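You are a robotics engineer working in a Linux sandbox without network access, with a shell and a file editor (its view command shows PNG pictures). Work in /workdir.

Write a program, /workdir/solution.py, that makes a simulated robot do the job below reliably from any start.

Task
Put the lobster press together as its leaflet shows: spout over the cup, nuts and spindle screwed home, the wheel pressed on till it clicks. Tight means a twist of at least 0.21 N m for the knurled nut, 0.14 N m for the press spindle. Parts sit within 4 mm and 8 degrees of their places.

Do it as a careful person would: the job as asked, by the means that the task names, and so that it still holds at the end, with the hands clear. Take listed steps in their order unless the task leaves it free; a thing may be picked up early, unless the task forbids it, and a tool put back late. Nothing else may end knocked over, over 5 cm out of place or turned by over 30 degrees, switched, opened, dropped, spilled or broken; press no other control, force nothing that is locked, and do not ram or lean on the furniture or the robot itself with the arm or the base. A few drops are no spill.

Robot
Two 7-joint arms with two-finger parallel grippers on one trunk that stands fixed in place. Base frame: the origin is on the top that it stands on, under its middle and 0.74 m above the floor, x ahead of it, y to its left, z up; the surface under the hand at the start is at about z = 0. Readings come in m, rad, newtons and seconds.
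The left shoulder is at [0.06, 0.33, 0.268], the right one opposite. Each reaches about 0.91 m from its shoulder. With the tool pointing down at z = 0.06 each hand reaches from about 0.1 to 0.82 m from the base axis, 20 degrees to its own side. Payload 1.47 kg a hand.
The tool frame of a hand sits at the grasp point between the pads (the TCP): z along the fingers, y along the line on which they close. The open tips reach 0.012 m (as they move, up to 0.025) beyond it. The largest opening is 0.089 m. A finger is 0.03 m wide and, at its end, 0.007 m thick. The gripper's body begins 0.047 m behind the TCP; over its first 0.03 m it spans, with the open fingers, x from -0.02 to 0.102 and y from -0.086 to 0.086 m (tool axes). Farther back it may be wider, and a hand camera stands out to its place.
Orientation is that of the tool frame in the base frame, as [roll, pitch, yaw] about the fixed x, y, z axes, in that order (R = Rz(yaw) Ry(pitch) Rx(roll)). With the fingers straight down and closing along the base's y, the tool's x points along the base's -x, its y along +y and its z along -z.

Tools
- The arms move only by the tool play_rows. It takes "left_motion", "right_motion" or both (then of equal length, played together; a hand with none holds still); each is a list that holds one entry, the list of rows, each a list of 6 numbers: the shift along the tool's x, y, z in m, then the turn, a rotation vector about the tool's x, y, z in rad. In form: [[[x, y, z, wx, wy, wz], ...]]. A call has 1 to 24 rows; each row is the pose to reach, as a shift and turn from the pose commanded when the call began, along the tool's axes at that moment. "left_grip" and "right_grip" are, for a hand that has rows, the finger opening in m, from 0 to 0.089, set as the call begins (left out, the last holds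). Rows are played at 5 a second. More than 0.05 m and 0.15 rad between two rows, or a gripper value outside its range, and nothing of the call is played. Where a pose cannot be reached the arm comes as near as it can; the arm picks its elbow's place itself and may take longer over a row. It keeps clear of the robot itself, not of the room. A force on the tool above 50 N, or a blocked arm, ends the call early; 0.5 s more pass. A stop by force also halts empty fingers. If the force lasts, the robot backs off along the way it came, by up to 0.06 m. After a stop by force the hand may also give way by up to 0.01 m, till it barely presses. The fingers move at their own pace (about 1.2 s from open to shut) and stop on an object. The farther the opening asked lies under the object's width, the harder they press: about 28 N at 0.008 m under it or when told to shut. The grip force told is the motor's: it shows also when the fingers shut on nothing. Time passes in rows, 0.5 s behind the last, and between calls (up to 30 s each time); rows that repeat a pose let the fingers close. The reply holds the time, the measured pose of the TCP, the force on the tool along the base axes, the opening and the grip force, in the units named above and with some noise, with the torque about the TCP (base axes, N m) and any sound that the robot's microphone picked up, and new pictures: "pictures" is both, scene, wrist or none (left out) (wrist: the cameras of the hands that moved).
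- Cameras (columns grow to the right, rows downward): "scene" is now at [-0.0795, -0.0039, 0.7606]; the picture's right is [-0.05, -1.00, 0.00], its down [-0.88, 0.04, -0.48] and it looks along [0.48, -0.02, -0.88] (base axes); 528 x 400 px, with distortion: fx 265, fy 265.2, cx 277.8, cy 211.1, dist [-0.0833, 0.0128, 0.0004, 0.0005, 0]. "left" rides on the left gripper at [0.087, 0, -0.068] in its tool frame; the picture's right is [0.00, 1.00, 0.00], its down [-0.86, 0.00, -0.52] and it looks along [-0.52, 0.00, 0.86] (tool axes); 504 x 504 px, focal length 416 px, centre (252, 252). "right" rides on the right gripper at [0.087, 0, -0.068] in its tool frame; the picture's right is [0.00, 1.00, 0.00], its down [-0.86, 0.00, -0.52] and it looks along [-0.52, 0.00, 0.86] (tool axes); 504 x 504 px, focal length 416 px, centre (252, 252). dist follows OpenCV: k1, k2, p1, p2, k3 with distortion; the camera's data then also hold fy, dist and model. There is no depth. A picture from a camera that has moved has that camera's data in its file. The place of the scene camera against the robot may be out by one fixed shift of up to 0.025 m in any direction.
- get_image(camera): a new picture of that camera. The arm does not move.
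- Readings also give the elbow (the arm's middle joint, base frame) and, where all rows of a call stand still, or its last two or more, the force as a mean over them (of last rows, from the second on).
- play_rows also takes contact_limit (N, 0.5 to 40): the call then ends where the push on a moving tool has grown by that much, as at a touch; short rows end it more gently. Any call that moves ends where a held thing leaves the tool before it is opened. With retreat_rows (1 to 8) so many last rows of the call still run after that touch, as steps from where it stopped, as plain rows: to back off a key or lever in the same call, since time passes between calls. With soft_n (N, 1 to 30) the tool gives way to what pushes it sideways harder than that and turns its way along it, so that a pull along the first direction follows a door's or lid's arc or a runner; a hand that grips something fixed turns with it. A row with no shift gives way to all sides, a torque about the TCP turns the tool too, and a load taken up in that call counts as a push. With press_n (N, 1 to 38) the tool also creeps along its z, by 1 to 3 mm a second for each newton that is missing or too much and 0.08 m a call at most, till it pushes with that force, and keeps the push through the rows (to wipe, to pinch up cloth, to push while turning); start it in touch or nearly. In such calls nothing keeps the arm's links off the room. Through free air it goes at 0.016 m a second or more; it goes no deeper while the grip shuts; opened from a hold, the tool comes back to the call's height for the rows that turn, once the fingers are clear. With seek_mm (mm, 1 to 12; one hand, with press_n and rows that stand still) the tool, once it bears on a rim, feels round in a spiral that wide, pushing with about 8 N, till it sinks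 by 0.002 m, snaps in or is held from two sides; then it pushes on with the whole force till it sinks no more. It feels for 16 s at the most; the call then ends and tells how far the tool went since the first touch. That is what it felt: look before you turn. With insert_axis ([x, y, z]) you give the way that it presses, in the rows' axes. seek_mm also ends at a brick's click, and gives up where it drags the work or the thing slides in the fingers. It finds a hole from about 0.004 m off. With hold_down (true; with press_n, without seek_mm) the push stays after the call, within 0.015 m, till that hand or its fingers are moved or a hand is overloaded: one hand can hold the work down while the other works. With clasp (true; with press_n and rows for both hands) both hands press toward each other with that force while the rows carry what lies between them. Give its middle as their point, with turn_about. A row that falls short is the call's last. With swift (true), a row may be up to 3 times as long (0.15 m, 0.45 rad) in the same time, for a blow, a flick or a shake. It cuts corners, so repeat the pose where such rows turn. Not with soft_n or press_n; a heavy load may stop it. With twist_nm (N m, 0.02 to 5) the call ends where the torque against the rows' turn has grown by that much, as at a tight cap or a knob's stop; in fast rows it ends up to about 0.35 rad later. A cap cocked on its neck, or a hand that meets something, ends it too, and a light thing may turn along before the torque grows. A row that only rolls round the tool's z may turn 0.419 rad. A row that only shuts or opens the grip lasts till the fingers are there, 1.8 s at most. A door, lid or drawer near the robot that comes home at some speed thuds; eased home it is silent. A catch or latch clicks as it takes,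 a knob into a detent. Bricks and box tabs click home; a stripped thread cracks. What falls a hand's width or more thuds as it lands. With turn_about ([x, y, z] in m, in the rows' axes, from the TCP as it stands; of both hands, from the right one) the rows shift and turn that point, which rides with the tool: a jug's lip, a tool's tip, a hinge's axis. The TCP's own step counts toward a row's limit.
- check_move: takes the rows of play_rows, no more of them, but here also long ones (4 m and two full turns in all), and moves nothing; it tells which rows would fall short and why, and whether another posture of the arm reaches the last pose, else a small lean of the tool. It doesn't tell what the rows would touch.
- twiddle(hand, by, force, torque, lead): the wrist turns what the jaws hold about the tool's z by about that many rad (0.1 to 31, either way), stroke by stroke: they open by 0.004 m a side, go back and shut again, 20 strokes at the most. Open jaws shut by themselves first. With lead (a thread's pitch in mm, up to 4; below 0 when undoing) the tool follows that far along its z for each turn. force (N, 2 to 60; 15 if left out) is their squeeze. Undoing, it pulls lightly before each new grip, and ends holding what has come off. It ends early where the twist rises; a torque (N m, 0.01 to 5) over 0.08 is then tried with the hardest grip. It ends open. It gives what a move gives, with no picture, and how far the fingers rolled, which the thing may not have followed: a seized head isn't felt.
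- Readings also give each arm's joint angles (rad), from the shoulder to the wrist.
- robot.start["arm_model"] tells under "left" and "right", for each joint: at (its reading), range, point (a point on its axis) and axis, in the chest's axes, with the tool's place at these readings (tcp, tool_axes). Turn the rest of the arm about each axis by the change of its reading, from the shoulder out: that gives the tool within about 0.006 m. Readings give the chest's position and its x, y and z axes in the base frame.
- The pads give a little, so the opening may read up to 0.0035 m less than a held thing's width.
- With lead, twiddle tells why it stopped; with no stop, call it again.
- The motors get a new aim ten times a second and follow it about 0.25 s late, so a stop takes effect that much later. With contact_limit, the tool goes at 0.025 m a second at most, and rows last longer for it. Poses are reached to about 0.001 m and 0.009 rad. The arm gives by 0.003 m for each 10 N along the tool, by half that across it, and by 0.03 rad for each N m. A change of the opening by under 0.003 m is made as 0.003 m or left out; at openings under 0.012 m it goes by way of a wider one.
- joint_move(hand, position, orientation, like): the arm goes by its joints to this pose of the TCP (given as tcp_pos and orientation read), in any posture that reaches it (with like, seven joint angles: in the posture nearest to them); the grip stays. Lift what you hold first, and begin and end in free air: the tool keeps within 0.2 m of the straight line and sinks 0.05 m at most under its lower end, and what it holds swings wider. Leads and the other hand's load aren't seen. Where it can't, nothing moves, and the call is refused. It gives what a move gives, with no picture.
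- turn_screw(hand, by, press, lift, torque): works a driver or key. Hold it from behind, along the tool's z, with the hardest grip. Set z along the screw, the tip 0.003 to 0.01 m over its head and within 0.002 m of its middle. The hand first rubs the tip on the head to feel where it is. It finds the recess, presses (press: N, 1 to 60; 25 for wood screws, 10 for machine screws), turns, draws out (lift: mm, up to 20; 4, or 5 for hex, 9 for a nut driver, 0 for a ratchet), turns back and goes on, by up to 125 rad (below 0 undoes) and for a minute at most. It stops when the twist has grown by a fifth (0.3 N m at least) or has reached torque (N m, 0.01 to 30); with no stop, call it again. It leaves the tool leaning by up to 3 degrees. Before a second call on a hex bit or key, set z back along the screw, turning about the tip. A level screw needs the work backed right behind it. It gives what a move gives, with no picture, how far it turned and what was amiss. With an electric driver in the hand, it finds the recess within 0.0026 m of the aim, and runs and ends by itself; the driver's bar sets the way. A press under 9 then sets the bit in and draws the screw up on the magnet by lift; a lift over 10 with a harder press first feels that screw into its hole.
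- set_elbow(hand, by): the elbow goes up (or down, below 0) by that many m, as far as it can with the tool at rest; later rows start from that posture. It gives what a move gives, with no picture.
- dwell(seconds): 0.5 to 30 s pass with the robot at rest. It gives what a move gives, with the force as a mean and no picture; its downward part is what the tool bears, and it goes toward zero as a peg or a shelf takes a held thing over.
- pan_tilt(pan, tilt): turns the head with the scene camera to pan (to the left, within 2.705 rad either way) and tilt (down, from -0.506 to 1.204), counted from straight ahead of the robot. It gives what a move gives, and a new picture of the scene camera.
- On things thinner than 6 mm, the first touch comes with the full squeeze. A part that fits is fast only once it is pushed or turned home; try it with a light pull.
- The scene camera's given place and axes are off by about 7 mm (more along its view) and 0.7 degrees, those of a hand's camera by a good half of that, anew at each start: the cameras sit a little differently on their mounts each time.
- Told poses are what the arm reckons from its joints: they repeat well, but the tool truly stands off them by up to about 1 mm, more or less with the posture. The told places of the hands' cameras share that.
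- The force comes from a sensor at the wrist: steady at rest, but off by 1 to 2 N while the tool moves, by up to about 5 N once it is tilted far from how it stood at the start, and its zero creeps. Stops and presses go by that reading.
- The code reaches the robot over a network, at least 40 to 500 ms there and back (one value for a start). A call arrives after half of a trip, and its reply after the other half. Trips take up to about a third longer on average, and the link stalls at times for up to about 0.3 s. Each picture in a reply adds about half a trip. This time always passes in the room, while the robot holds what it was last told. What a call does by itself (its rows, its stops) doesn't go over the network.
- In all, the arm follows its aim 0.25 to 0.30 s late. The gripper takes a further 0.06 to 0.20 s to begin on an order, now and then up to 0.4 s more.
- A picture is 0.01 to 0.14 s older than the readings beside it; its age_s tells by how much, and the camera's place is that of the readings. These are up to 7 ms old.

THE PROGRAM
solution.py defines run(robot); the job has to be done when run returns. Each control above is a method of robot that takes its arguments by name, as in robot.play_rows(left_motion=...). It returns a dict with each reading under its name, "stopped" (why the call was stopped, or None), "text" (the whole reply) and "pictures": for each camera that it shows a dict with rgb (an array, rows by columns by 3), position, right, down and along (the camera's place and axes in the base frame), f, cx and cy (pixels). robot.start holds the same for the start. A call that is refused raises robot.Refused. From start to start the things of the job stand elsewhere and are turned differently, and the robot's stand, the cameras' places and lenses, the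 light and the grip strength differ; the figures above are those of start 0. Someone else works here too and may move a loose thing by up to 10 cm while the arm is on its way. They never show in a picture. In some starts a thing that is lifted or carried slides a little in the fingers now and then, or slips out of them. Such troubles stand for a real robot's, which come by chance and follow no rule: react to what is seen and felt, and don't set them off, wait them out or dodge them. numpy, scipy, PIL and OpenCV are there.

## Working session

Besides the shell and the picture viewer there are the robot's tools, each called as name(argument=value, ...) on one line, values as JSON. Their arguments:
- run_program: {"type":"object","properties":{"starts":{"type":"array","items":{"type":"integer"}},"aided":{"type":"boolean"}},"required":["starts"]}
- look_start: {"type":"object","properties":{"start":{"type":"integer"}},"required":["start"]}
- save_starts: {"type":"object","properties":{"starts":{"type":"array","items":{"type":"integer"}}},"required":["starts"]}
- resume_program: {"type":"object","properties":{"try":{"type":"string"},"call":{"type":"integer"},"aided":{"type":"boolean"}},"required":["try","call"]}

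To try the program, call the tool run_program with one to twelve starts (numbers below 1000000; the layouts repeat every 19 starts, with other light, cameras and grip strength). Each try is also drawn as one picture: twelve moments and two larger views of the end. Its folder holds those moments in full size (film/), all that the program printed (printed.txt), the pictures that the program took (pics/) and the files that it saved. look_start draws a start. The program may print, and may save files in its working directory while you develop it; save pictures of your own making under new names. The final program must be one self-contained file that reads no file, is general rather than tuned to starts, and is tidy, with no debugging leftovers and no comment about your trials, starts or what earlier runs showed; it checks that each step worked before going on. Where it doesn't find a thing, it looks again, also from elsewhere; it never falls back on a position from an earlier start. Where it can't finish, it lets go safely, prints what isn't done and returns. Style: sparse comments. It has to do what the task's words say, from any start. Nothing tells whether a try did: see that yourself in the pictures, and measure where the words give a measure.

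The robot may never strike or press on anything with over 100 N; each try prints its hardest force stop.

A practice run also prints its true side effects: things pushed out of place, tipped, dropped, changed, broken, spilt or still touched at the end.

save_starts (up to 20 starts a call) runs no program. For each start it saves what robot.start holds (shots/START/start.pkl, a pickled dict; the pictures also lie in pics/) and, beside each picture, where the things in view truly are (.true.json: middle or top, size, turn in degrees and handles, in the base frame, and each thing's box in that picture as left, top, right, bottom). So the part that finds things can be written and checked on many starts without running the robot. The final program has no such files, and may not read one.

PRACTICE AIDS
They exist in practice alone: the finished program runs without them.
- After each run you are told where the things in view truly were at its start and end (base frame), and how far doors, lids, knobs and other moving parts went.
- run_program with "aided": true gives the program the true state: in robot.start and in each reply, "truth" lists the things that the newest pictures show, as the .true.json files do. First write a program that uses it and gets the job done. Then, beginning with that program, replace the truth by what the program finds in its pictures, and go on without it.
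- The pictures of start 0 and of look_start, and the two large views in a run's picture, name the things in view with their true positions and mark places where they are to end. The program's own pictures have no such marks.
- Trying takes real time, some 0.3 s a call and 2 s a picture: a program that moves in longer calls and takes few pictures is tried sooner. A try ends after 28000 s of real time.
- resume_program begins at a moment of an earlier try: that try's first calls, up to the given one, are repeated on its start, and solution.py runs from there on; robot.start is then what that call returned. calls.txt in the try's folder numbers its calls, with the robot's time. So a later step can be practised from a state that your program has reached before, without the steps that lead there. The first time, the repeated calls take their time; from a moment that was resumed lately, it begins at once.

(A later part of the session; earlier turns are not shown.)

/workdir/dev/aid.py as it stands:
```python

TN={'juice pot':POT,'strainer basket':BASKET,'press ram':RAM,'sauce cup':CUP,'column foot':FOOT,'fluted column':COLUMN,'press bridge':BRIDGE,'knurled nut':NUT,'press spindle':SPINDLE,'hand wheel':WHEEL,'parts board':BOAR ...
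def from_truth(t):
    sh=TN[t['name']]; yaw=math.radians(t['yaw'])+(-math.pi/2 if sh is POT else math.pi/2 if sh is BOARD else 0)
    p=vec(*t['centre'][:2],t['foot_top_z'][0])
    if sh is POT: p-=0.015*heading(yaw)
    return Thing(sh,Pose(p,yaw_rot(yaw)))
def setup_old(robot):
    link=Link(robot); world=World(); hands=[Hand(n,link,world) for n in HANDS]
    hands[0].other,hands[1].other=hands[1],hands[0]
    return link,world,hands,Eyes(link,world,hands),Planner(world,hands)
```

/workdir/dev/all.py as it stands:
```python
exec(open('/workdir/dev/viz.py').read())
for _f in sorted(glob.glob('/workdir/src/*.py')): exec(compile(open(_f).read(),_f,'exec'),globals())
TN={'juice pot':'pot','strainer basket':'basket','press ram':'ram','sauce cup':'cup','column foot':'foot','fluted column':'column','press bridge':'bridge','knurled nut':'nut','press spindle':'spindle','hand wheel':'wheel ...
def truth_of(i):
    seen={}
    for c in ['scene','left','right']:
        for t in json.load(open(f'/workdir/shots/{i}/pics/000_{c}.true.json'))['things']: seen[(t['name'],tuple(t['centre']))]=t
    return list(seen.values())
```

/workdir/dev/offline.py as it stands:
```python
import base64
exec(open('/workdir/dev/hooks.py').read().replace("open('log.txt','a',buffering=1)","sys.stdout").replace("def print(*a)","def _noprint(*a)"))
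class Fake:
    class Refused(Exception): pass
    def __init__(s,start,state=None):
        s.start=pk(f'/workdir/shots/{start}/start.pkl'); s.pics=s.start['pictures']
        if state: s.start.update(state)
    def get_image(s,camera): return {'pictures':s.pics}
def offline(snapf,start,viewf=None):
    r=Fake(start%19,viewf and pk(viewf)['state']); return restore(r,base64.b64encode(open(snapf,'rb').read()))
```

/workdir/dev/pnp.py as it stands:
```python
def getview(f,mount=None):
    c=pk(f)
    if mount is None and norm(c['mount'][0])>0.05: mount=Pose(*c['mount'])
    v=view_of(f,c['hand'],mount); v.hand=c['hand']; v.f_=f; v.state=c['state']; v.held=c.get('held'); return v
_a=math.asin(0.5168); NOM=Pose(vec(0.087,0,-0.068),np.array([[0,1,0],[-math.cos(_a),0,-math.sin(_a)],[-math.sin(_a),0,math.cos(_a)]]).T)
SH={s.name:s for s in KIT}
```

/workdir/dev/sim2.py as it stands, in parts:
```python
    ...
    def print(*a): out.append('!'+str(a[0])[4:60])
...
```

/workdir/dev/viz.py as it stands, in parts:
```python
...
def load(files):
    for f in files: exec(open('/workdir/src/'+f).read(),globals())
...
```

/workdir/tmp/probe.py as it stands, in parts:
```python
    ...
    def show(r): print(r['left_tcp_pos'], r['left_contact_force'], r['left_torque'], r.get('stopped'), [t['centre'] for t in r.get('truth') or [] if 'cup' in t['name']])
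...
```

```bash
cd /workdir && cat src/h_grasp.py src/g_eyes.py
```

```text
# ---------------------------------------------------------------- choosing a grasp

# Cost, point between the pads, width there and how far the tips reach past that point (mm).
HOLDS = {
    CUP: [(0, (0, 0, 20), 42, 10), (0.6, (0, 0, 26), 42, 5)],
    POT: [(0, (0, y, 50), 6, 14) for y in (-43.3, 43.3)],
    BASKET: [(0, (0, 0, 74), 82, 7)] + [(0.8, (0, y, 74), 6, 7) for y in (-38.3, 38.3)],
    RAM: [(0, (0, 0, 89), 27.8, 11)],
    FOOT: [(0, (0, 0, 10), 31.8, 6), (0.7, (0, 0, 14), 31.8, 3.5)],
    COLUMN: [(0, (0, 0, 88), 22.4, 10), (1.0, (0, 0, 66), 21, 3.5)],
    BRIDGE: [(abs(x) / 30, (x, 0, 10), 30, 6.5) for x in (0, -22, 22, -45, 45)],
    NUT: [(0, (0, 0, 10), 29, 6.5), (0.7, (0, 0, 13), 29, 3)],
    SPINDLE: [(0, (0, 0, 35.5), 27.6, 4.5)],
    WHEEL: [(0, (0, 0, 17), 23.8, 3.5)],
}
BOTTOM_HOLDS = {CUP: (0, (0, 0, 10), 41, 9), BASKET: (0, (0, 0, 9), 82, 7), RAM: (0, (0, 0, 3.5), 72.6, 5),
                NUT: (0, (0, 0, 9), 29, 6.5), SPINDLE: (0, (0, 0, 35.5), 27.6, 4.5)}
SCREW_HOLDS = {NUT: ((0, 0, 10), 29, 4.5), SPINDLE: ((0, 0, 36.5), 27.6, 4.5)}
HOVER = 0.029
# Costs: above the first a plan is awkward, above the second out of the question.
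DEAR, DEAREST = 6.0, 9.0
LEANS = (0, 0.35, -0.35, 0.6, -0.6, 0.8, -0.8, 1.0, -1.0, 1.55, -1.55)


class Grasp:
    """A tool pose in the part's frame; spinning it about the part's axis by any of `spins` is as good."""

    def __init__(self, cost, tool, width, spins):
        self.cost, self.tool, self.width, self.spins = cost, tool, width, spins

    def on(self, pose, spin):
        return pose @ Pose(R=yaw_rot(spin)) @ self.tool


def spins_of(shape):
    return np.arange(0, math.tau - 0.01, shape.period or math.tau / 36)


@cache
def grasps(shape):
    """The ways to hold a part. Those from the bottom serve to lay it on its side if it is upside down."""
    turns = {POT: np.arange(18) * math.tau / 18, WHEEL: np.arange(4) * math.tau / 24}.get(shape, [0.0])
    holds, found = list(itertools.product(HOLDS[shape], LEANS, [0.0], turns)), []
    if shape in BOTTOM_HOLDS:
        holds += [(BOTTOM_HOLDS[shape], lean, math.pi, 0.0) for lean in LEANS[5:]]
    for (cost, point, width, past), lean, flip, turn in holds:
        R = tool_down(0, lean + flip)
        upright = ((0, 0.0), (8, 1.2), (-8, 1.2)) if shape.period == 0 and width > 10 else ((0, 0.0),)
        for aside, price in ((9, 0.8), (0, 1.3), (-9, 2.2)) if lean else upright:
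            spot = vec(aside * MM * np.sign(lean or 1), 0, tip_depth(width * MM) - past * MM)
            tool = Pose(R=yaw_rot(turn)) @ Pose(vec(*point) * MM - R @ spot, R)
            found.append(Grasp(cost + price + 1.2 * abs(lean), tool, width * MM, spins_of(shape)))
    return sorted(found, key=lambda g: g.cost)


class Plan:
    def __init__(self, cost, hand, part, goal, grasp, take, leave):
        self.cost, self.hand, self.part, self.goal, self.grasp = cost, hand, part, goal, grasp
        (self.spin, self.opening), (self.end_spin, self.release) = take, leave

    @property
    def tool(self):
        return self.grasp.on(self.part.pose, self.spin)


class Planner:
    def __init__(self, world, hands):
        self.world, self.hands, self.failed = world, hands, []

    def forget(self):
        self.failed.clear()
        for hand in self.hands:
            hand.dead_ends.clear()

    def stances(self, shape, pose, grasp, but=None):
        """(cost, tool pose, spin, opening) for each way in which the gripper fits round the part there."""
        spins = [s for s in grasp.spins if grasp.on(pose, s).axis[2] < -0.35]
        if not spins:
            return []
        tools, itself, found = [grasp.on(pose, s) for s in spins], Thing(shape, pose), {}
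        for play, price in ((0.007, 0.0), (0.0032, 0.5)):
            opening = min(grasp.width + 2 * play + (0.004 if grasp.width < 0.01 else 0), WIDE)
            balls = gripper_balls(opening)
            sink = tip_depth(grasp.width) - tip_depth(opening)
            stages = [balls.at(*(backed(t, d) for t in tools)) for d in (-sink, 0.015, 0.03, 0.06, 0.1)]
            own = np.min([(itself.distance(s.centres) - balls.radii).min(1) for s in stages[:4]], 0)
            fitting = np.flatnonzero((own > 0.0008) & (stages[0].lowest() > 0.0012))
            if not len(fitting):
                continue
            rooms = np.min([self.world.clearance(Balls(s.centres[fitting], s.radii), but=but) for s in stages], 0)
            for i, room in zip(fitting, rooms):
                cost = price + 0.9 * max(0, 1 - room / 0.003) + 0.5 * max(0, 1 - room / 0.015)
                if room > 0.0008 and (i not in found or cost < found[i][0]):
                    found[i] = cost, tools[i], spins[i], opening
        return list(found.values())

    def finger_room(self, tool, opening, but=None):
        balls = gripper_balls(opening).at(tool, backed(tool, 0.015), backed(tool, 0.03))
        return min(self.world.clearance(balls, but).min(), balls.lowest().min())

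    def easiest(self, hand, stances, before, other, limit=math.inf, lead=None):
        """The cheapest stance that the arm can come to: along the fingers or, given a lead, from straight above."""
        def extra(tool):
            repeats = sum(h is hand and t.gap_to(tool)[0] < 0.025 and t.gap_to(tool)[1] < 0.6 for h, t in self.failed)
            return 0.06 * before.gap_to(tool)[1] + 2 * repeats

        best = limit, None
        for cost, tool, spin, opening in sorted(((c + extra(t), t, *rest) for c, t, *rest in stances), key=lambda s: s[0]):
            if cost >= best[0] - 0.15:
                break
            if 0.13 < norm((tool.p - 0.25 * tool.axis - hand.arm.foot)[:2]) < 0.8:
                way = [backed(tool, 0.11), backed(tool, 0.03), tool]
                strain = hand.strain(way if lead is None else [tool.raised(lead + HOVER), *way_out(tool)], other, best[0] - cost)
                if cost + strain < best[0]:
                    best = cost + strain, (spin, opening)
        return best

    def options(self, shape, pose, but=None, tightness=math.inf):
        """The grasps, each with a hand, by which a part can be held in this pose."""
        bodies = {hand: hand.other.parked_body() for hand in self.hands}
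        for grasp in grasps(shape):
            stances = [s for s in self.stances(shape, pose, grasp, but) if s[0] < tightness]
            stances = stances[::2 if len(stances) > 8 else 1]
            yield from ((grasp, hand) for hand in bodies if self.easiest(hand, stances, hand.pose, bodies[hand], 3.5)[1])

    def plan(self, part, goal, lead, limit=DEAREST, among=None, but=None):
        """The best way to take the part and leave it at the goal, or None."""
        best, but = None, but or part
        bodies = {hand: hand.other.parked_body() for hand in self.hands}
        for grasp in grasps(part.shape):
            hands = [hand for hand in self.hands if grasp.cost < limit and (among is None or (grasp, hand) in among)]
            leaves = hands and self.stances(part.shape, goal, grasp, but)
            takes = leaves and self.stances(part.shape, part.pose, grasp, but)
            for hand in hands if takes else ():
                reach = norm((part.pose.p - hand.arm.foot)[:2])
                cost = grasp.cost + 0.15 * hand.parked + 2.5 * max(0.0, reach - 0.45)
                taking, take = self.easiest(hand, takes, hand.pose, bodies[hand], limit - cost - min(t[0] for t in leaves))
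                if take is not None:
                    tool = grasp.on(part.pose, take[0])
                    leaving, leave = self.easiest(hand, leaves, tool, bodies[hand], limit - cost - taking, lead)
                    if leave is not None:
                        limit = cost + taking + leaving
                        best = Plan(limit, hand, part, goal, grasp, take, leave)
        return best

    def free_spots(self, hand, shape, but=None):
        """Level places with room round them, those that both hands reach easily first."""
        spots = np.stack(np.meshgrid(np.arange(0.15, 0.6, 0.02), np.arange(-0.7, 0.7, 0.02), [0.03]), -1).reshape(-1, 3)
        others = [t for t in self.world.things(but) if t.shape is not BOARD]
        room = np.min([self.world.walls(spots) - 0.08, self.world.base.distance(spots) - 0.02,
                       *(t.distance(spots - 0.02 * UP) for t in others)], 0)
        reaches = [norm((spots - h.arm.foot)[:, :2]) for h in (hand, hand.other)]
        cost = np.abs(reaches[0] - 0.38) + 0.3 * np.maximum(reaches[1] - 0.55, 0) - 4 * np.minimum(room - shape.size, 0.07)
        floors = np.array([self.world.floor(spots + (shape.size + 0.012) * heading(a)) for a in np.arange(8) * math.pi / 4])
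        spots[:, 2] = np.nan_to_num(floors[0])
        if self.world.board is not None:
            pegs = np.min([s.distance(self.world.board.pose.local(spots + 0.01 * UP)) for s in BOARD.solids[1:]], 0)
            cost += 4 * np.maximum(0.03 + shape.size - pegs, 0)
            room = np.minimum(room, pegs)
        cost[~(room > shape.size + 0.012) | (np.ptp(floors, axis=0) != 0)] = math.inf
        found = []
        for i in np.argsort(cost)[:np.isfinite(cost).sum()]:
            if all(norm(spots[i] - p) > 0.09 for p in found):
                found.append(spots[i])
        return found[:4]

    def rests(self, hand, shape, but=None):
        """Poses on free spots in which a part stays, the most upright first."""
        spots = self.free_spots(hand, shape, but)
        for tip in (0, *shape.tips)[shape is SPINDLE:]:
            yaws = np.arange(4) * math.pi / 2 if tip or shape in (POT, BRIDGE) else [0.0]
            yield [shape.resting(tip, yaw).shifted(spot) for spot in spots for yaw in yaws]

    def staging(self, part, goal=None, lead=0.0, limit=DEAREST):
        """A way to put the part down elsewhere: from where it can go on to the goal, more upright, or freer to be stood up."""
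        shape, makeshift = part.shape, None
        here = list(self.options(shape, part.pose, part))
        there = goal and here and list(self.options(shape, goal, part))
        hands = list(dict.fromkeys(hand for _, hand in here))
        for rests in zip(*(self.rests(hand, shape, part) for hand in hands)):
            plans = filter(None, (self.plan(part, rest, 0.0, limit, here) for rest in itertools.chain(*zip(*rests))))
            for plan in sorted(itertools.islice(plans, 5), key=lambda p: p.cost):
                staged = Thing(shape, plan.goal)
                if goal is None or staged.tilt < part.tilt - 0.4 or self.plan(staged, goal, lead, limit, there, part):
                    return plan
                if makeshift is None and any(g.tool.axis[2] < -0.5 for g, _ in self.options(shape, plan.goal, part)):
                    makeshift = plan
        return makeshift if limit == DEAREST else None

    def imagining(self, loose, placed):
        """A planner for the bench as it would be with these parts."""
        world, hands = copy.copy(self.world), [copy.copy(hand) for hand in self.hands]
        world.loose, world.placed = loose, placed
        for hand in hands:
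            hand.world = world
        return Planner(world, hands)

    def unblocking(self, part):
        """A way to take off a loose neighbour that keeps the fingers from the part."""
        others = sorted((t for t in self.world.loose if t is not part), key=lambda t: t.distance(part.dots).min())
        near = [t for t in others[:4] if t.distance(part.dots).min() < 0.1]
        for some in [[t] for t in near] + [near]:
            cleared = self.imagining([t for t in others if t not in some], self.world.placed)
            plan = any(cleared.options(part.shape, part.pose)) and next(filter(None, map(self.staging, some)), None)
            if plan:
                return plan
        return None

    def strokes(self, part):
        """(direction, height, length, outcome) of pushes that tip a part off its side, then of some that slide it."""
        body = Thing(POT_BODY if part.shape is POT else part.shape, part.pose)
        dots = body.pose(body.shape.skin)
        low, top, axis = dots[:, 2].min(), dots[:, 2].max(), unit(part.pose.axis * [1, 1, 0])
        for way in {POT: [-axis], BRIDGE: [-axis, axis]}.get(part.shape, []) if abs(part.pose.axis[2]) < 0.4 else ():
            edge = way * (dots @ way).max() + low * UP
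            yield way, top - 0.16 * (top - low), 0.8 * (top - low), part.pose.turned(rot(np.cross(UP, way) * math.pi / 2), edge)
        ways = [heading(math.atan2(axis[1], axis[0]) + a) for a in np.arange(16) * math.pi / 8]
        others = [self.hands[0].trunk() + self.hands[1].trunk(), *(t for t in self.world.things(part) if t.shape is not BOARD)]
        ways.sort(key=lambda way: -min(t.distance(part.dots + 0.06 * way).min() for t in others))
        for length, way in itertools.product((0.06, 0.035), ways):
            yield way, low + min(0.012, 0.35 * (top - low)), length, part.pose.shifted(length * way)

    def shoving(self, part):
        """A hand and the two ends of its stroke, for a part that can't be grasped as it lies."""
        world, fist = self.world, gripper_balls(0.0)
        for way, height, length, outcome in self.strokes(part):
            swept = np.vstack([part.pose.toward(outcome, s)(part.shape.dots) for s in (0.3, 0.65, 1.0)]) + 0.004 * UP
            if np.isnan(world.floor(swept)).any() or min(t.distance(swept).min() for t in world.things(part)) < 0:
                continue
            if not any(self.options(part.shape, outcome, part)):
                continue
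            centre = part.pose(vec(0, 0, part.shape.middle[2])) * [1, 1, 0] + height * UP
            for lean, turn in itertools.product((0, 0.4, -0.4), (0.5, -0.5, 0, 1)):
                R = tool_down(math.atan2(way[1], way[0]) + turn * math.pi, lean)
                end = Pose(centre + 0.015 * abs(lean) * UP - R[:, 2] * tip_depth(0), R)
                starts = (end.shifted(-back * way) for back in np.arange(0.01, 0.15, 0.004))
                clear = (s for s in starts if (part.distance(fist.at(s, s.raised(0.03)).centres) - fist.radii).min() > 0.003)
                start = next(clear, None)
                if start is None:
                    continue
                end = start.shifted((length + 0.005) * way)
                path = fist.at(start.raised(0.08), start.raised(0.04), start, start.toward(end, 0.5), end, end.raised(0.05))
                if world.clearance(path, part).min() > 0.002:
                    for hand in sorted(self.hands, key=lambda h: norm(centre - h.arm.foot)):
                        if hand.strain([start.raised(0.08), start, end, end.raised(0.06)], hand.other.parked_body(), 3.5) < 3.5:
                            return hand, start, end
        return None


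# ---------------------------------------------------------------- finding things

FIRMLY_HELD = vec(0.0005, 0.0003, 0.002, 0.003, 0.003, 0.003)
LOOSELY_HELD = vec(0.003, 0.0006, 0.003, 0.01, 0.06, 0.01)
SEATED = vec(0.001, 0.001, 0.001, 0.005, 0.005, 0.04)
< truncated lines 257-281 >
... several sides.
    Also tells how well each view agrees."""
    loose = vec(0.004, 0.004, 0.004, 0.006, 0.006, 0.006, 0.02, 0.02, 0.0005, 0.001, 0.001, 0.03)
    x = np.zeros(12)
    near = [copy.copy(v) for v in views]
    for view in near:
        view.free = view.frame

    def posed(x):
        d = x * loose
        camera = nudged(mount, vec(0, 0, 0), d[:6])
        for view, twin in zip(views, near):
            view.pose, twin.pose = view.tool @ camera, camera
        return camera, [nudged(base, base.p, d[6:])] * len(views) + [Pose()] * len(near)

    for spread in (6, 4.5, 3, 2, 1.5, 1.2, 1, 0.8, 0.7):
        pose = posed(x)[1][0]
        traces = [Trace(v, BASE, pose, math.ceil(2.2 * spread + 1), v.cover) for v in views]
        traces += [Trace(v, FINGERS, Pose(), 3) for v in near]
        slopes = [[t.shift(p) / 0.01 for t, p in zip(traces, posed(x + 0.01 * e)[1])] for e in np.eye(12)]
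        x = settle(traces, [np.stack(s, 1) for s in zip(*slopes)], x, [spread] * 3)
    camera, poses = posed(x)
    scores = np.array([t.weight @ t.support(p) / (t.weight.sum() + 2) for t, p in zip(traces, poses)])
    return camera, poses[0], np.minimum(scores[:len(views)], scores[len(views):].max())


def vantage(target, distance, yaw, lean=0.0):
    """The tool pose that puts the target in the open part of the hand camera's picture."""
    R = tool_down(yaw, lean)
    return Pose(target - R @ (CAMERA + distance * vec(-0.39, 0, 0.92)), R)


class Chart:
    """How much each spot of the bench still needs looking at."""

    def __init__(self, world, hands, near, spread):
        spots = np.stack(np.meshgrid(np.arange(-0.05, 0.9, 0.025), np.arange(-1, 1, 0.025), [0.012]), -1).reshape(-1, 3)
        spots[:, 2] += world.floor(spots)
        spots = spots[~np.isnan(spots[:, 2])]
        room = np.min([MAST.distance(spots), *(norm((spots - hand.arm.foot)[:, :2]) - 0.06 for hand in hands)], 0)
        behind = (np.abs(world.leaflet.pose.local(spots) - [0.2, 0, 0]) < [0.2, 0.21, 1]).all(1)
        self.world, self.hands, self.spots = world, hands, spots[(room > 0.015) & ~behind]
        self.need = 1 / (1 + (norm((self.spots - near)[:, :2]) / spread) ** 3)

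    def framed(self, view, points):
        inside = np.abs(view.project(points) - view.centre).max(1) < view.centre.min() - 25
        return inside & view.shows(points) & (norm(points - view.pose.p) < 0.56)

    def visible(self, view, points):
        seen = self.framed(view, points)
        for cover in [view.robot, *self.world.things()]:
            seen[seen] = ~cover.hides(points[seen], view.pose.p)
        return seen

    def mark(self, view):
        self.need[self.framed(view, self.spots)] *= 0.7
        self.need[self.visible(view, self.spots)] *= 0.1

    def outlooks(self, suspect):
        """Hands and tool poses, first those that show the suspect from a new side and the most of what is needed."""
        points, need, targets = self.spots, self.need, []
        if suspect is None:
            for spot in points[np.argsort(-need)[:500]]:
                if all(norm(spot - t) > 0.09 for t in targets):
                    targets.append(spot)
        else:
            targets = [suspect.middle + 0.05 * heading(a) for a in np.arange(4) * math.pi / 2] + [suspect.middle]
            points, need = np.vstack([points, suspect.dots[::8]]), np.r_[need, np.full(len(suspect.dots[::8]), 15.0)]
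        options = []
        for hand, target, yaw in itertools.product(self.hands, targets, np.arange(12) * math.pi / 6):
            pose = vantage(target, 0.4 if suspect is None else 0.36, yaw)
            if 0.22 < norm((pose.p - hand.arm.foot)[:2]) < 0.62 and self.world.walls(pose.p) > 0.1:
                lens = copy.copy(hand.lens)
                lens.pose = pose @ hand.mount
                if suspect is None or all(parallax([lens, v], suspect.middle) > 0.4 for v in suspect.backers):
                    shift, turn = hand.pose.gap_to(pose)
                    ease = 1 / (1 + 0.3 * shift + 0.08 * turn + 0.4 * hand.parked)
                    options.append((need[self.framed(lens, points)].sum() * ease, ease, lens, hand, pose))
        options.sort(key=lambda o: -o[0])
        trunks = self.hands[0].trunk() + self.hands[1].trunk()
        for first in range(0, min(len(options), 150), 30):
            for option in options[first:first + 30]:
                option[2].robot = trunks
            rated = sorted(options[first:first + 30], key=lambda o: -need[self.visible(o[2], points)].sum() * o[1])
            yield from (option[3:] for option in rated)


class Eyes:
    def __init__(self, link, world, hands):
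        self.link, self.world, self.hands = link, world, hands

    def overview(self, picture):
        view = View(picture, told_pose(picture))
        view.robot = self.hands[0].body() + self.hands[1].body()
        return view

    def find_press(self):
        """Finds the base and the leaflet with the head camera."""
        for pan, tilt in ((None, None), (0, 1.05), (-0.4, 1.0), (0.4, 1.0), (0, 0.8)):
            reply = self.link.call("pan_tilt", pan=pan, tilt=tilt) if tilt else self.link.call("get_image", camera="scene")
            view = self.overview(reply["pictures"]["scene"])
            rests = [Pose(R=yaw_rot(a)) for a in np.arange(-0.36, 0.37, 0.06)]
            hunch = sweep(view, BASE, rests, vec(0.4, 0, 0), 0.45, view.free)[0]
            if hunch.score > 0.38:
                base = fit([view], BASE, hunch.pose, vec(0.01, 0.01, 0.015, 0.005, 0.005, 0.05), 3, [view.robot])
                rests = [Pose(UP * base.pose.p[2], yaw_rot(base.pose.yaw + a)) for a in np.arange(-0.3, 0.31, 0.03)]
                hunches = sweep(view, LEAFLET, rests, base.pose((0.15, 0, 0)), 0.2, view.free, count=4)
                leaflet = max((fit([view], LEAFLET, h.pose, vec(0.01, 0.01, 0.002, 0.002, 0.002, 0.03), 3, [view.robot])
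                               for h in hunches), key=lambda t: t.score)
                if leaflet.score > 0.4:
                    for thing in (base, leaflet):
                        thing.pose = Pose(thing.pose.p * [1, 1, 0], yaw_rot(thing.pose.yaw))
                    self.world.base, self.world.leaflet, self.world.doubt = base, leaflet, 0.03
                    return
        raise Setback("the press is not in sight")

    def visit(self, hand, poses):
        """Takes a picture from the first of the poses that the hand can get to."""
        outline, other = hand.outline(WIDE), hand.other.parked_body()
        roomy = (p for p in poses if self.world.clearance(outline.at(p))[0] > 0.03 and hand.strain([p], other, 1.6) < 1.6)
        for pose in itertools.islice(roomy, 3):
            hand.other.park()
            with suppress(Setback):
                hand.travel(pose, grip=WIDE)
                return hand.look()
        return None

    def calibrate(self, hand):
        """Measures the hand's camera and the base in three views, replacing any view that disagrees."""
        world, views, scores = self.world, [], [0.0]
        target, rough = world.base.pose((-0.025, 0, 0.03)), world.base.pose
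        rests = [Pose(R=yaw_rot(rough.yaw + a)) for a in (-0.04, -0.02, 0, 0.02, 0.04)]
        for _ in range(6):
            if len(views) == 3:
                views.pop(np.argmin(scores))
            free = [a for a in np.arange(0, math.tau, 0.26) if all(abs(wrap(a - v.tool.yaw)) > 1.4 for v in views)]
            free.sort(key=lambda a: abs(wrap(a - hand.pose.yaw)))
            views += filter(None, [self.visit(hand, [vantage(target, d, a + math.pi) for a in free for d in (0.4, 0.46)])])
            if len(views) < 2:
                continue
            mount = mount_by_fingers(views, hand.mount)
            for view in views:
                view.mount_on(view.tool, mount, view.gap)
                view.cover = [view.robot, world.leaflet]
            found = [sweep(v, BASE, rests, rough.p, 0.07, v.free, slack=4)[0].pose.p for v in views]
            mount, site, scores = calibrate(views, Pose(np.median(found, 0), rough.R), mount)
            log("  calibrate", hand.name, scores, site.p)
            if len(views) == 3 and min(scores) > 0.72:
                break
        if np.median(scores) < 0.55:
            raise Setback("the press doesn't look as expected")
        hand.mount, hand.site, hand.lens = mount, site, views[0]
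        level = Pose(site.p * [1, 1, 0], yaw_rot(site.yaw))
        world.leaflet.pose = level @ rough.inv() @ world.leaflet.pose
        world.base.pose, world.doubt = level, 0.0
        return views

    def search(self, near, spread, upset, views=(), limit=16):
        """Looks over the bench, from `near` outward, until nothing is missing."""
        spotter, chart, checked = Spotter(self.world), Chart(self.world, self.hands, near, spread), []
        spotter.views, known = list(views), list(self.world.loose)
        for view in views:
            chart.mark(view)
            spotter.study(view, upset)
        for _ in range(limit):
            if not any(map(spotter.wanted, (BOARD, *KIT))):
                break
            suspect = max((s for s in spotter.suspects if sum(norm(s.middle - p) < 0.03 for p in checked) < 2),
                          key=lambda s: s.score, default=None)
            if suspect is not None:
                checked.append(suspect.middle)
            views = (self.visit(hand, [pose]) for hand, pose in chart.outlooks(suspect))
            view = next((v for v in views if v is not None), None)
            if view is not None:
                chart.mark(view)
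                spotter.views.append(view)
                spotter.study(view, upset)
        for part in self.world.loose:
            if part not in known and part.shape in (CUP, BASKET) and abs(part.pose.axis[2]) < 0.5:
                self.look_into(part)

    def look_into(self, part):
        """Settles which end of a lying vessel is its mouth."""
        bearing = math.atan2(part.pose.axis[1], part.pose.axis[0])
        poses = [vantage(part.middle, 0.33, bearing + end + a, lean)
                 for lean, a in ((0.5, 0), (0.5, 0.5), (0.5, -0.5), (0.3, 0), (0.3, 0.4), (0.3, -0.4)) for end in (math.pi, 0)]
        for hand in sorted(self.hands, key=lambda h: norm(part.middle - h.arm.foot)):
            view = self.visit(hand, poses)
            if view is not None:
                same, twin = (Spotter(self.world).refine([view, *part.backers], t, 4, part) for t in (part, flipped(part)))
                votes = mouth_votes([view], same, self.world.things(part))
                log("   look_into", votes, same.evidence, twin.evidence, view.n)
                part.pose = (same if (votes or same.evidence - twin.evidence) > 0 else twin).pose
                return

    def confirm(self, part, view):
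        """Measures a loose part anew from close by; False if it is no longer there."""
        spotter, shape, views = Spotter(self.world), part.shape, [*part.close_views[-3:], view]
        starts = [part]
        if len(views) == 1:
            rest = part.pose.shifted(-part.middle * [1, 1, 0])
            starts += sweep(view, shape, [rest], part.middle, 0.025, view.free, slack=3, count=1)
        found = max((spotter.refine(views, t, 6 if len(views) == 1 else 3, part) for t in starts), key=lambda t: t.evidence)
        if shape is POT:
            found = spotter.refine(views, with_spout(views, found.pose), 3, part)
        log("   confirm", (found.middle - part.middle) * 1000, found.score, found.scores, found.tilt, found.seen, view.n)
        if min(found.score, found.scores[-1] + 0.05) < 0.48 or not coloured_right(view, found):
            return False
        part.pose, part.close_views = found.pose, views
        return True

    def check_hold(self, hand):
        """Measures how the held part sits between the pads: it may have sunk, or also turned."""
        view, shape, tool = hand.look(), hand.held.shape, hand.pose
        expected, pinch, plumb = tool @ hand.held.pose, tool((0, 0, 0.017)), swing(tool.axis, -UP) @ tool.R
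        sunk = max((fit([view], shape, expected.raised(-dz), FIRMLY_HELD, 3, frame=plumb, about=pinch)
                    for dz in (0, 0.003, 0.006)), key=lambda t: t.evidence)
        shifts = np.stack(np.meshgrid(np.arange(-14, 15), [0], np.arange(-14, 23)), -1).reshape(-1, 3) * MM @ tool.R.T
        hunches = []
        for tip in np.arange(-10, 11) * 0.03 if sunk.score < 0.58 else ():
            pose = expected.turned(rot(tip * tool.R[:, 1]), pinch)
            score = scan(view, view.votes(3) * view.free, pose, [x[::2] for x in shape.edges(pose.local(view.pose.p))], shifts)
            hunches.append(Thing(shape, pose.shifted(shifts[score.argmax()]), score.max()))
        starts = [sunk, *sorted(hunches, key=lambda t: -t.score)[:4]]
        slid = max((fit([view], shape, t.pose, LOOSELY_HELD, 5, frame=tool.R, about=pinch) for t in starts),
                   key=lambda t: t.evidence)
        for f in (sunk, slid):
            d = tool.inv() @ f.pose
            log("   inhand", (d(shape.middle) - hand.held.middle) * 1000, rotvec(d.R @ hand.held.pose.R.T) * 1000, f.score, f.evidence, view.n)
        found = slid if slid.score > max(sunk.score + 0.07, 0.55) and slid.evidence > sunk.evidence else sunk
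        hand.held.pose = tool.inv() @ found.pose

    def face(self, hand):
        """Pictures of the press from the front left and right, where the spout stands out."""
        target, turns = hand.site((-0.05, 0, 0.05)), vec(0.9, 0.6, 1.2, 0.3, 1.5)
        sides = [[vantage(target, d, hand.site.yaw + side * a) for a in turns for d in (0.3, 0.38)] for side in (-1, 1)]
        sides.sort(key=lambda poses: hand.pose.gap_to(poses[0])[1])
        return list(filter(None, (self.visit(hand, poses) for poses in sides)))

    def inspect(self, hand, shape, place):
        """The part that should sit at the place, as it shows from near the hand or else from two more sides."""
        goal, views = hand.site @ place, shape is POT and self.face(hand) or [hand.look()]
        covers = [t for t in self.world.things() if t.pose.gap_to(goal)[0] > 0.02 or t.shape is not shape]
        for turn in (0, 2.1, -2.1):
            if turn:
                yaws = views[0].tool.yaw + math.pi + turn + vec(0, 0.5, -0.5, 1, -1)
                views += filter(None, [self.visit(hand, [vantage(goal(shape.middle), d, a) for a in yaws for d in (0.25, 0.36)])])
            seated = fit(views, shape, goal, SEATED, 4, covers)
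            if shape is POT:
                seated = fit(views, shape, with_spout(views, seated.pose, covers).pose, SEATED, 3, covers)
            log("   inspect", (seated.pose.p - goal.p) * 1000, seated.pose.gap_to(goal)[1], seated.score, seated.seen, views[-1].n)
            if seated.score > 0.55:
                return seated
        starts = [goal.raised(dz) for dz in (0, 0.005, 0.01)]
        return max((fit(views, shape, pose, PROPPED, 8, covers) for pose in starts), key=lambda t: t.evidence)
```

```bash
cd /workdir && cat dev/data.py | head -60; cat > tmp/showv.py <<'E'
import pickle,sys,numpy as np,cv2
run=sys.argv[1]; ims=[]
for n in sys.argv[3:]:
    d=pickle.load(open(f'runs/{run}/v{int(n):03d}.pkl','rb'))
    im=d['rgb'][...,::-1].copy()
    for t in d.get('truth') or []:
        if sys.argv[2] in t['name']: print(n,{k:v for k,v in t.items()})
    cv2.putText(im,str(n),(5,20),0,0.6,(0,0,255),2); ims.append(im)
while len(ims)%3: ims.append(ims[0]*0)
cv2.imwrite('tmp/show.png',np.vstack([np.hstack(ims[i:i+3]) for i in range(0,len(ims),3)]))
E
python tmp/showv.py 034_start104 wheel 70 71 72 73 75 77; sed -n 169,175p runs/034_start104/log.txt | cut -c1-250
```

```text
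exec(open('/workdir/dev/all.py').read()); exec(open('/workdir/dev/pnp.py').read()); exec(open('/workdir/dev/offline.py').read()); exec(open('/workdir/dev/aid.py').read())
def dataset(run,snapf=None):
    """job (restored), views, truth dicts"""
    d=f'/workdir/runs/{run}'; n=int(run.split('start')[1])
    job,more=offline(snapf or sorted(glob.glob(d+'/s*.pkl'))[0],n%19); views=[]; truth={}
    H={h.name:h for h in job.hands}
    for f in sorted(glob.glob(d+'/v*.pkl')):
        c=pk(f); h=H[c['hand']]; job.link.state.update(c['state']); job.link.state['pictures']={h.name:c}
        v=View(c,h.pose@h.mount); v.mount_on(h.pose,h.mount,h.gap); v.hand=h.name; v.n=int(f[-7:-4]); v.state=c['state']; v.held=c.get('held'); v.truth=c.get('truth')
        v.robot=h.other.body()+Balls(h.arm.balls(h.q[None])[:,TRUNK_BALLS],h.arm.radii[TRUNK_BALLS]); views.append(v)
        for t in c.get('truth') or []:
            if t['name'] in TN: truth[(t['name'],tuple(t['centre']))]=t
    return job,views,list(truth.values())
def tcentre(t):
    p=vec(*t['centre'])
    if TN[t['name']] is POT: p-=0.015*heading(math.radians(t['yaw'])-math.pi/2)
    return p
SURVEYS=['016_start1','016_start2']+[f'017_start{i}' for i in (24,25,28,31,32,35)]
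70 {'name': 'hand wheel', 'centre': [0.495, -0.302, 0.014], 'size': [0.103, 0.103, 0.027], 'yaw': 106.0, 'tilt': 0, 'foot_top_z': [0.0, 0.027]}
71 {'name': 'hand wheel', 'centre': [0.495, -0.302, 0.014], 'size': [0.103, 0.103, 0.027], 'yaw': 106.0, 'tilt': 0, 'foot_top_z': [0.0, 0.027]}
72 {'name': 'hand wheel', 'centre': [0.495, -0.239, 0.014], 'size': [0.103, 0.103, 0.027], 'yaw': 115.0, 'tilt': 180, 'foot_top_z': [0.0, 0.027]}
73 {'name': 'hand wheel', 'centre': [0.495, -0.239, 0.014], 'size': [0.103, 0.103, 0.027], 'yaw': 115.0, 'tilt': 180, 'foot_top_z': [0.0, 0.027]}
75 {'name': 'hand wheel', 'centre': [0.495, -0.239, 0.014], 'size': [0.103, 0.103, 0.027], 'yaw': 115.0, 'tilt': 180, 'foot_top_z': [0.0, 0.027]}
77 {'name': 'hand wheel', 'centre': [0.495, -0.239, 0.014], 'size': [0.103, 0.103, 0.027], 'yaw': 115.0, 'tilt': 180, 'foot_top_z': [0.0, 0.027]}
== wheel right cost 0.234 lean 0.0 True # 415
   confirm [-0.4365, 0.3194, 0.2779] 0.82 [0.8203] 0.0 1.0 70
   confirm [0.1139, -0.1132, 0.0194] 0.802 [0.8015, 0.7978] 0.001 0.963 71
    gripped # 424 t 1281.3 [-0.5, 0.4, 0.6] [-3.0, 5.0, 3.0] F [0.3, 0.5, 0.4] gap 23.5 []
  call 427 joint_move t 1287.6 stopped (right hand): the held thing left the tool; the commanded pose is now the measured one thud
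!! The wheel: slipped out of the fingers. # 427
  search views 72 73 cpu 4.801 t 1300.9 [('wheel', [494.8, -238.8, 14.8], 3.131, 0.78)] missing []
```

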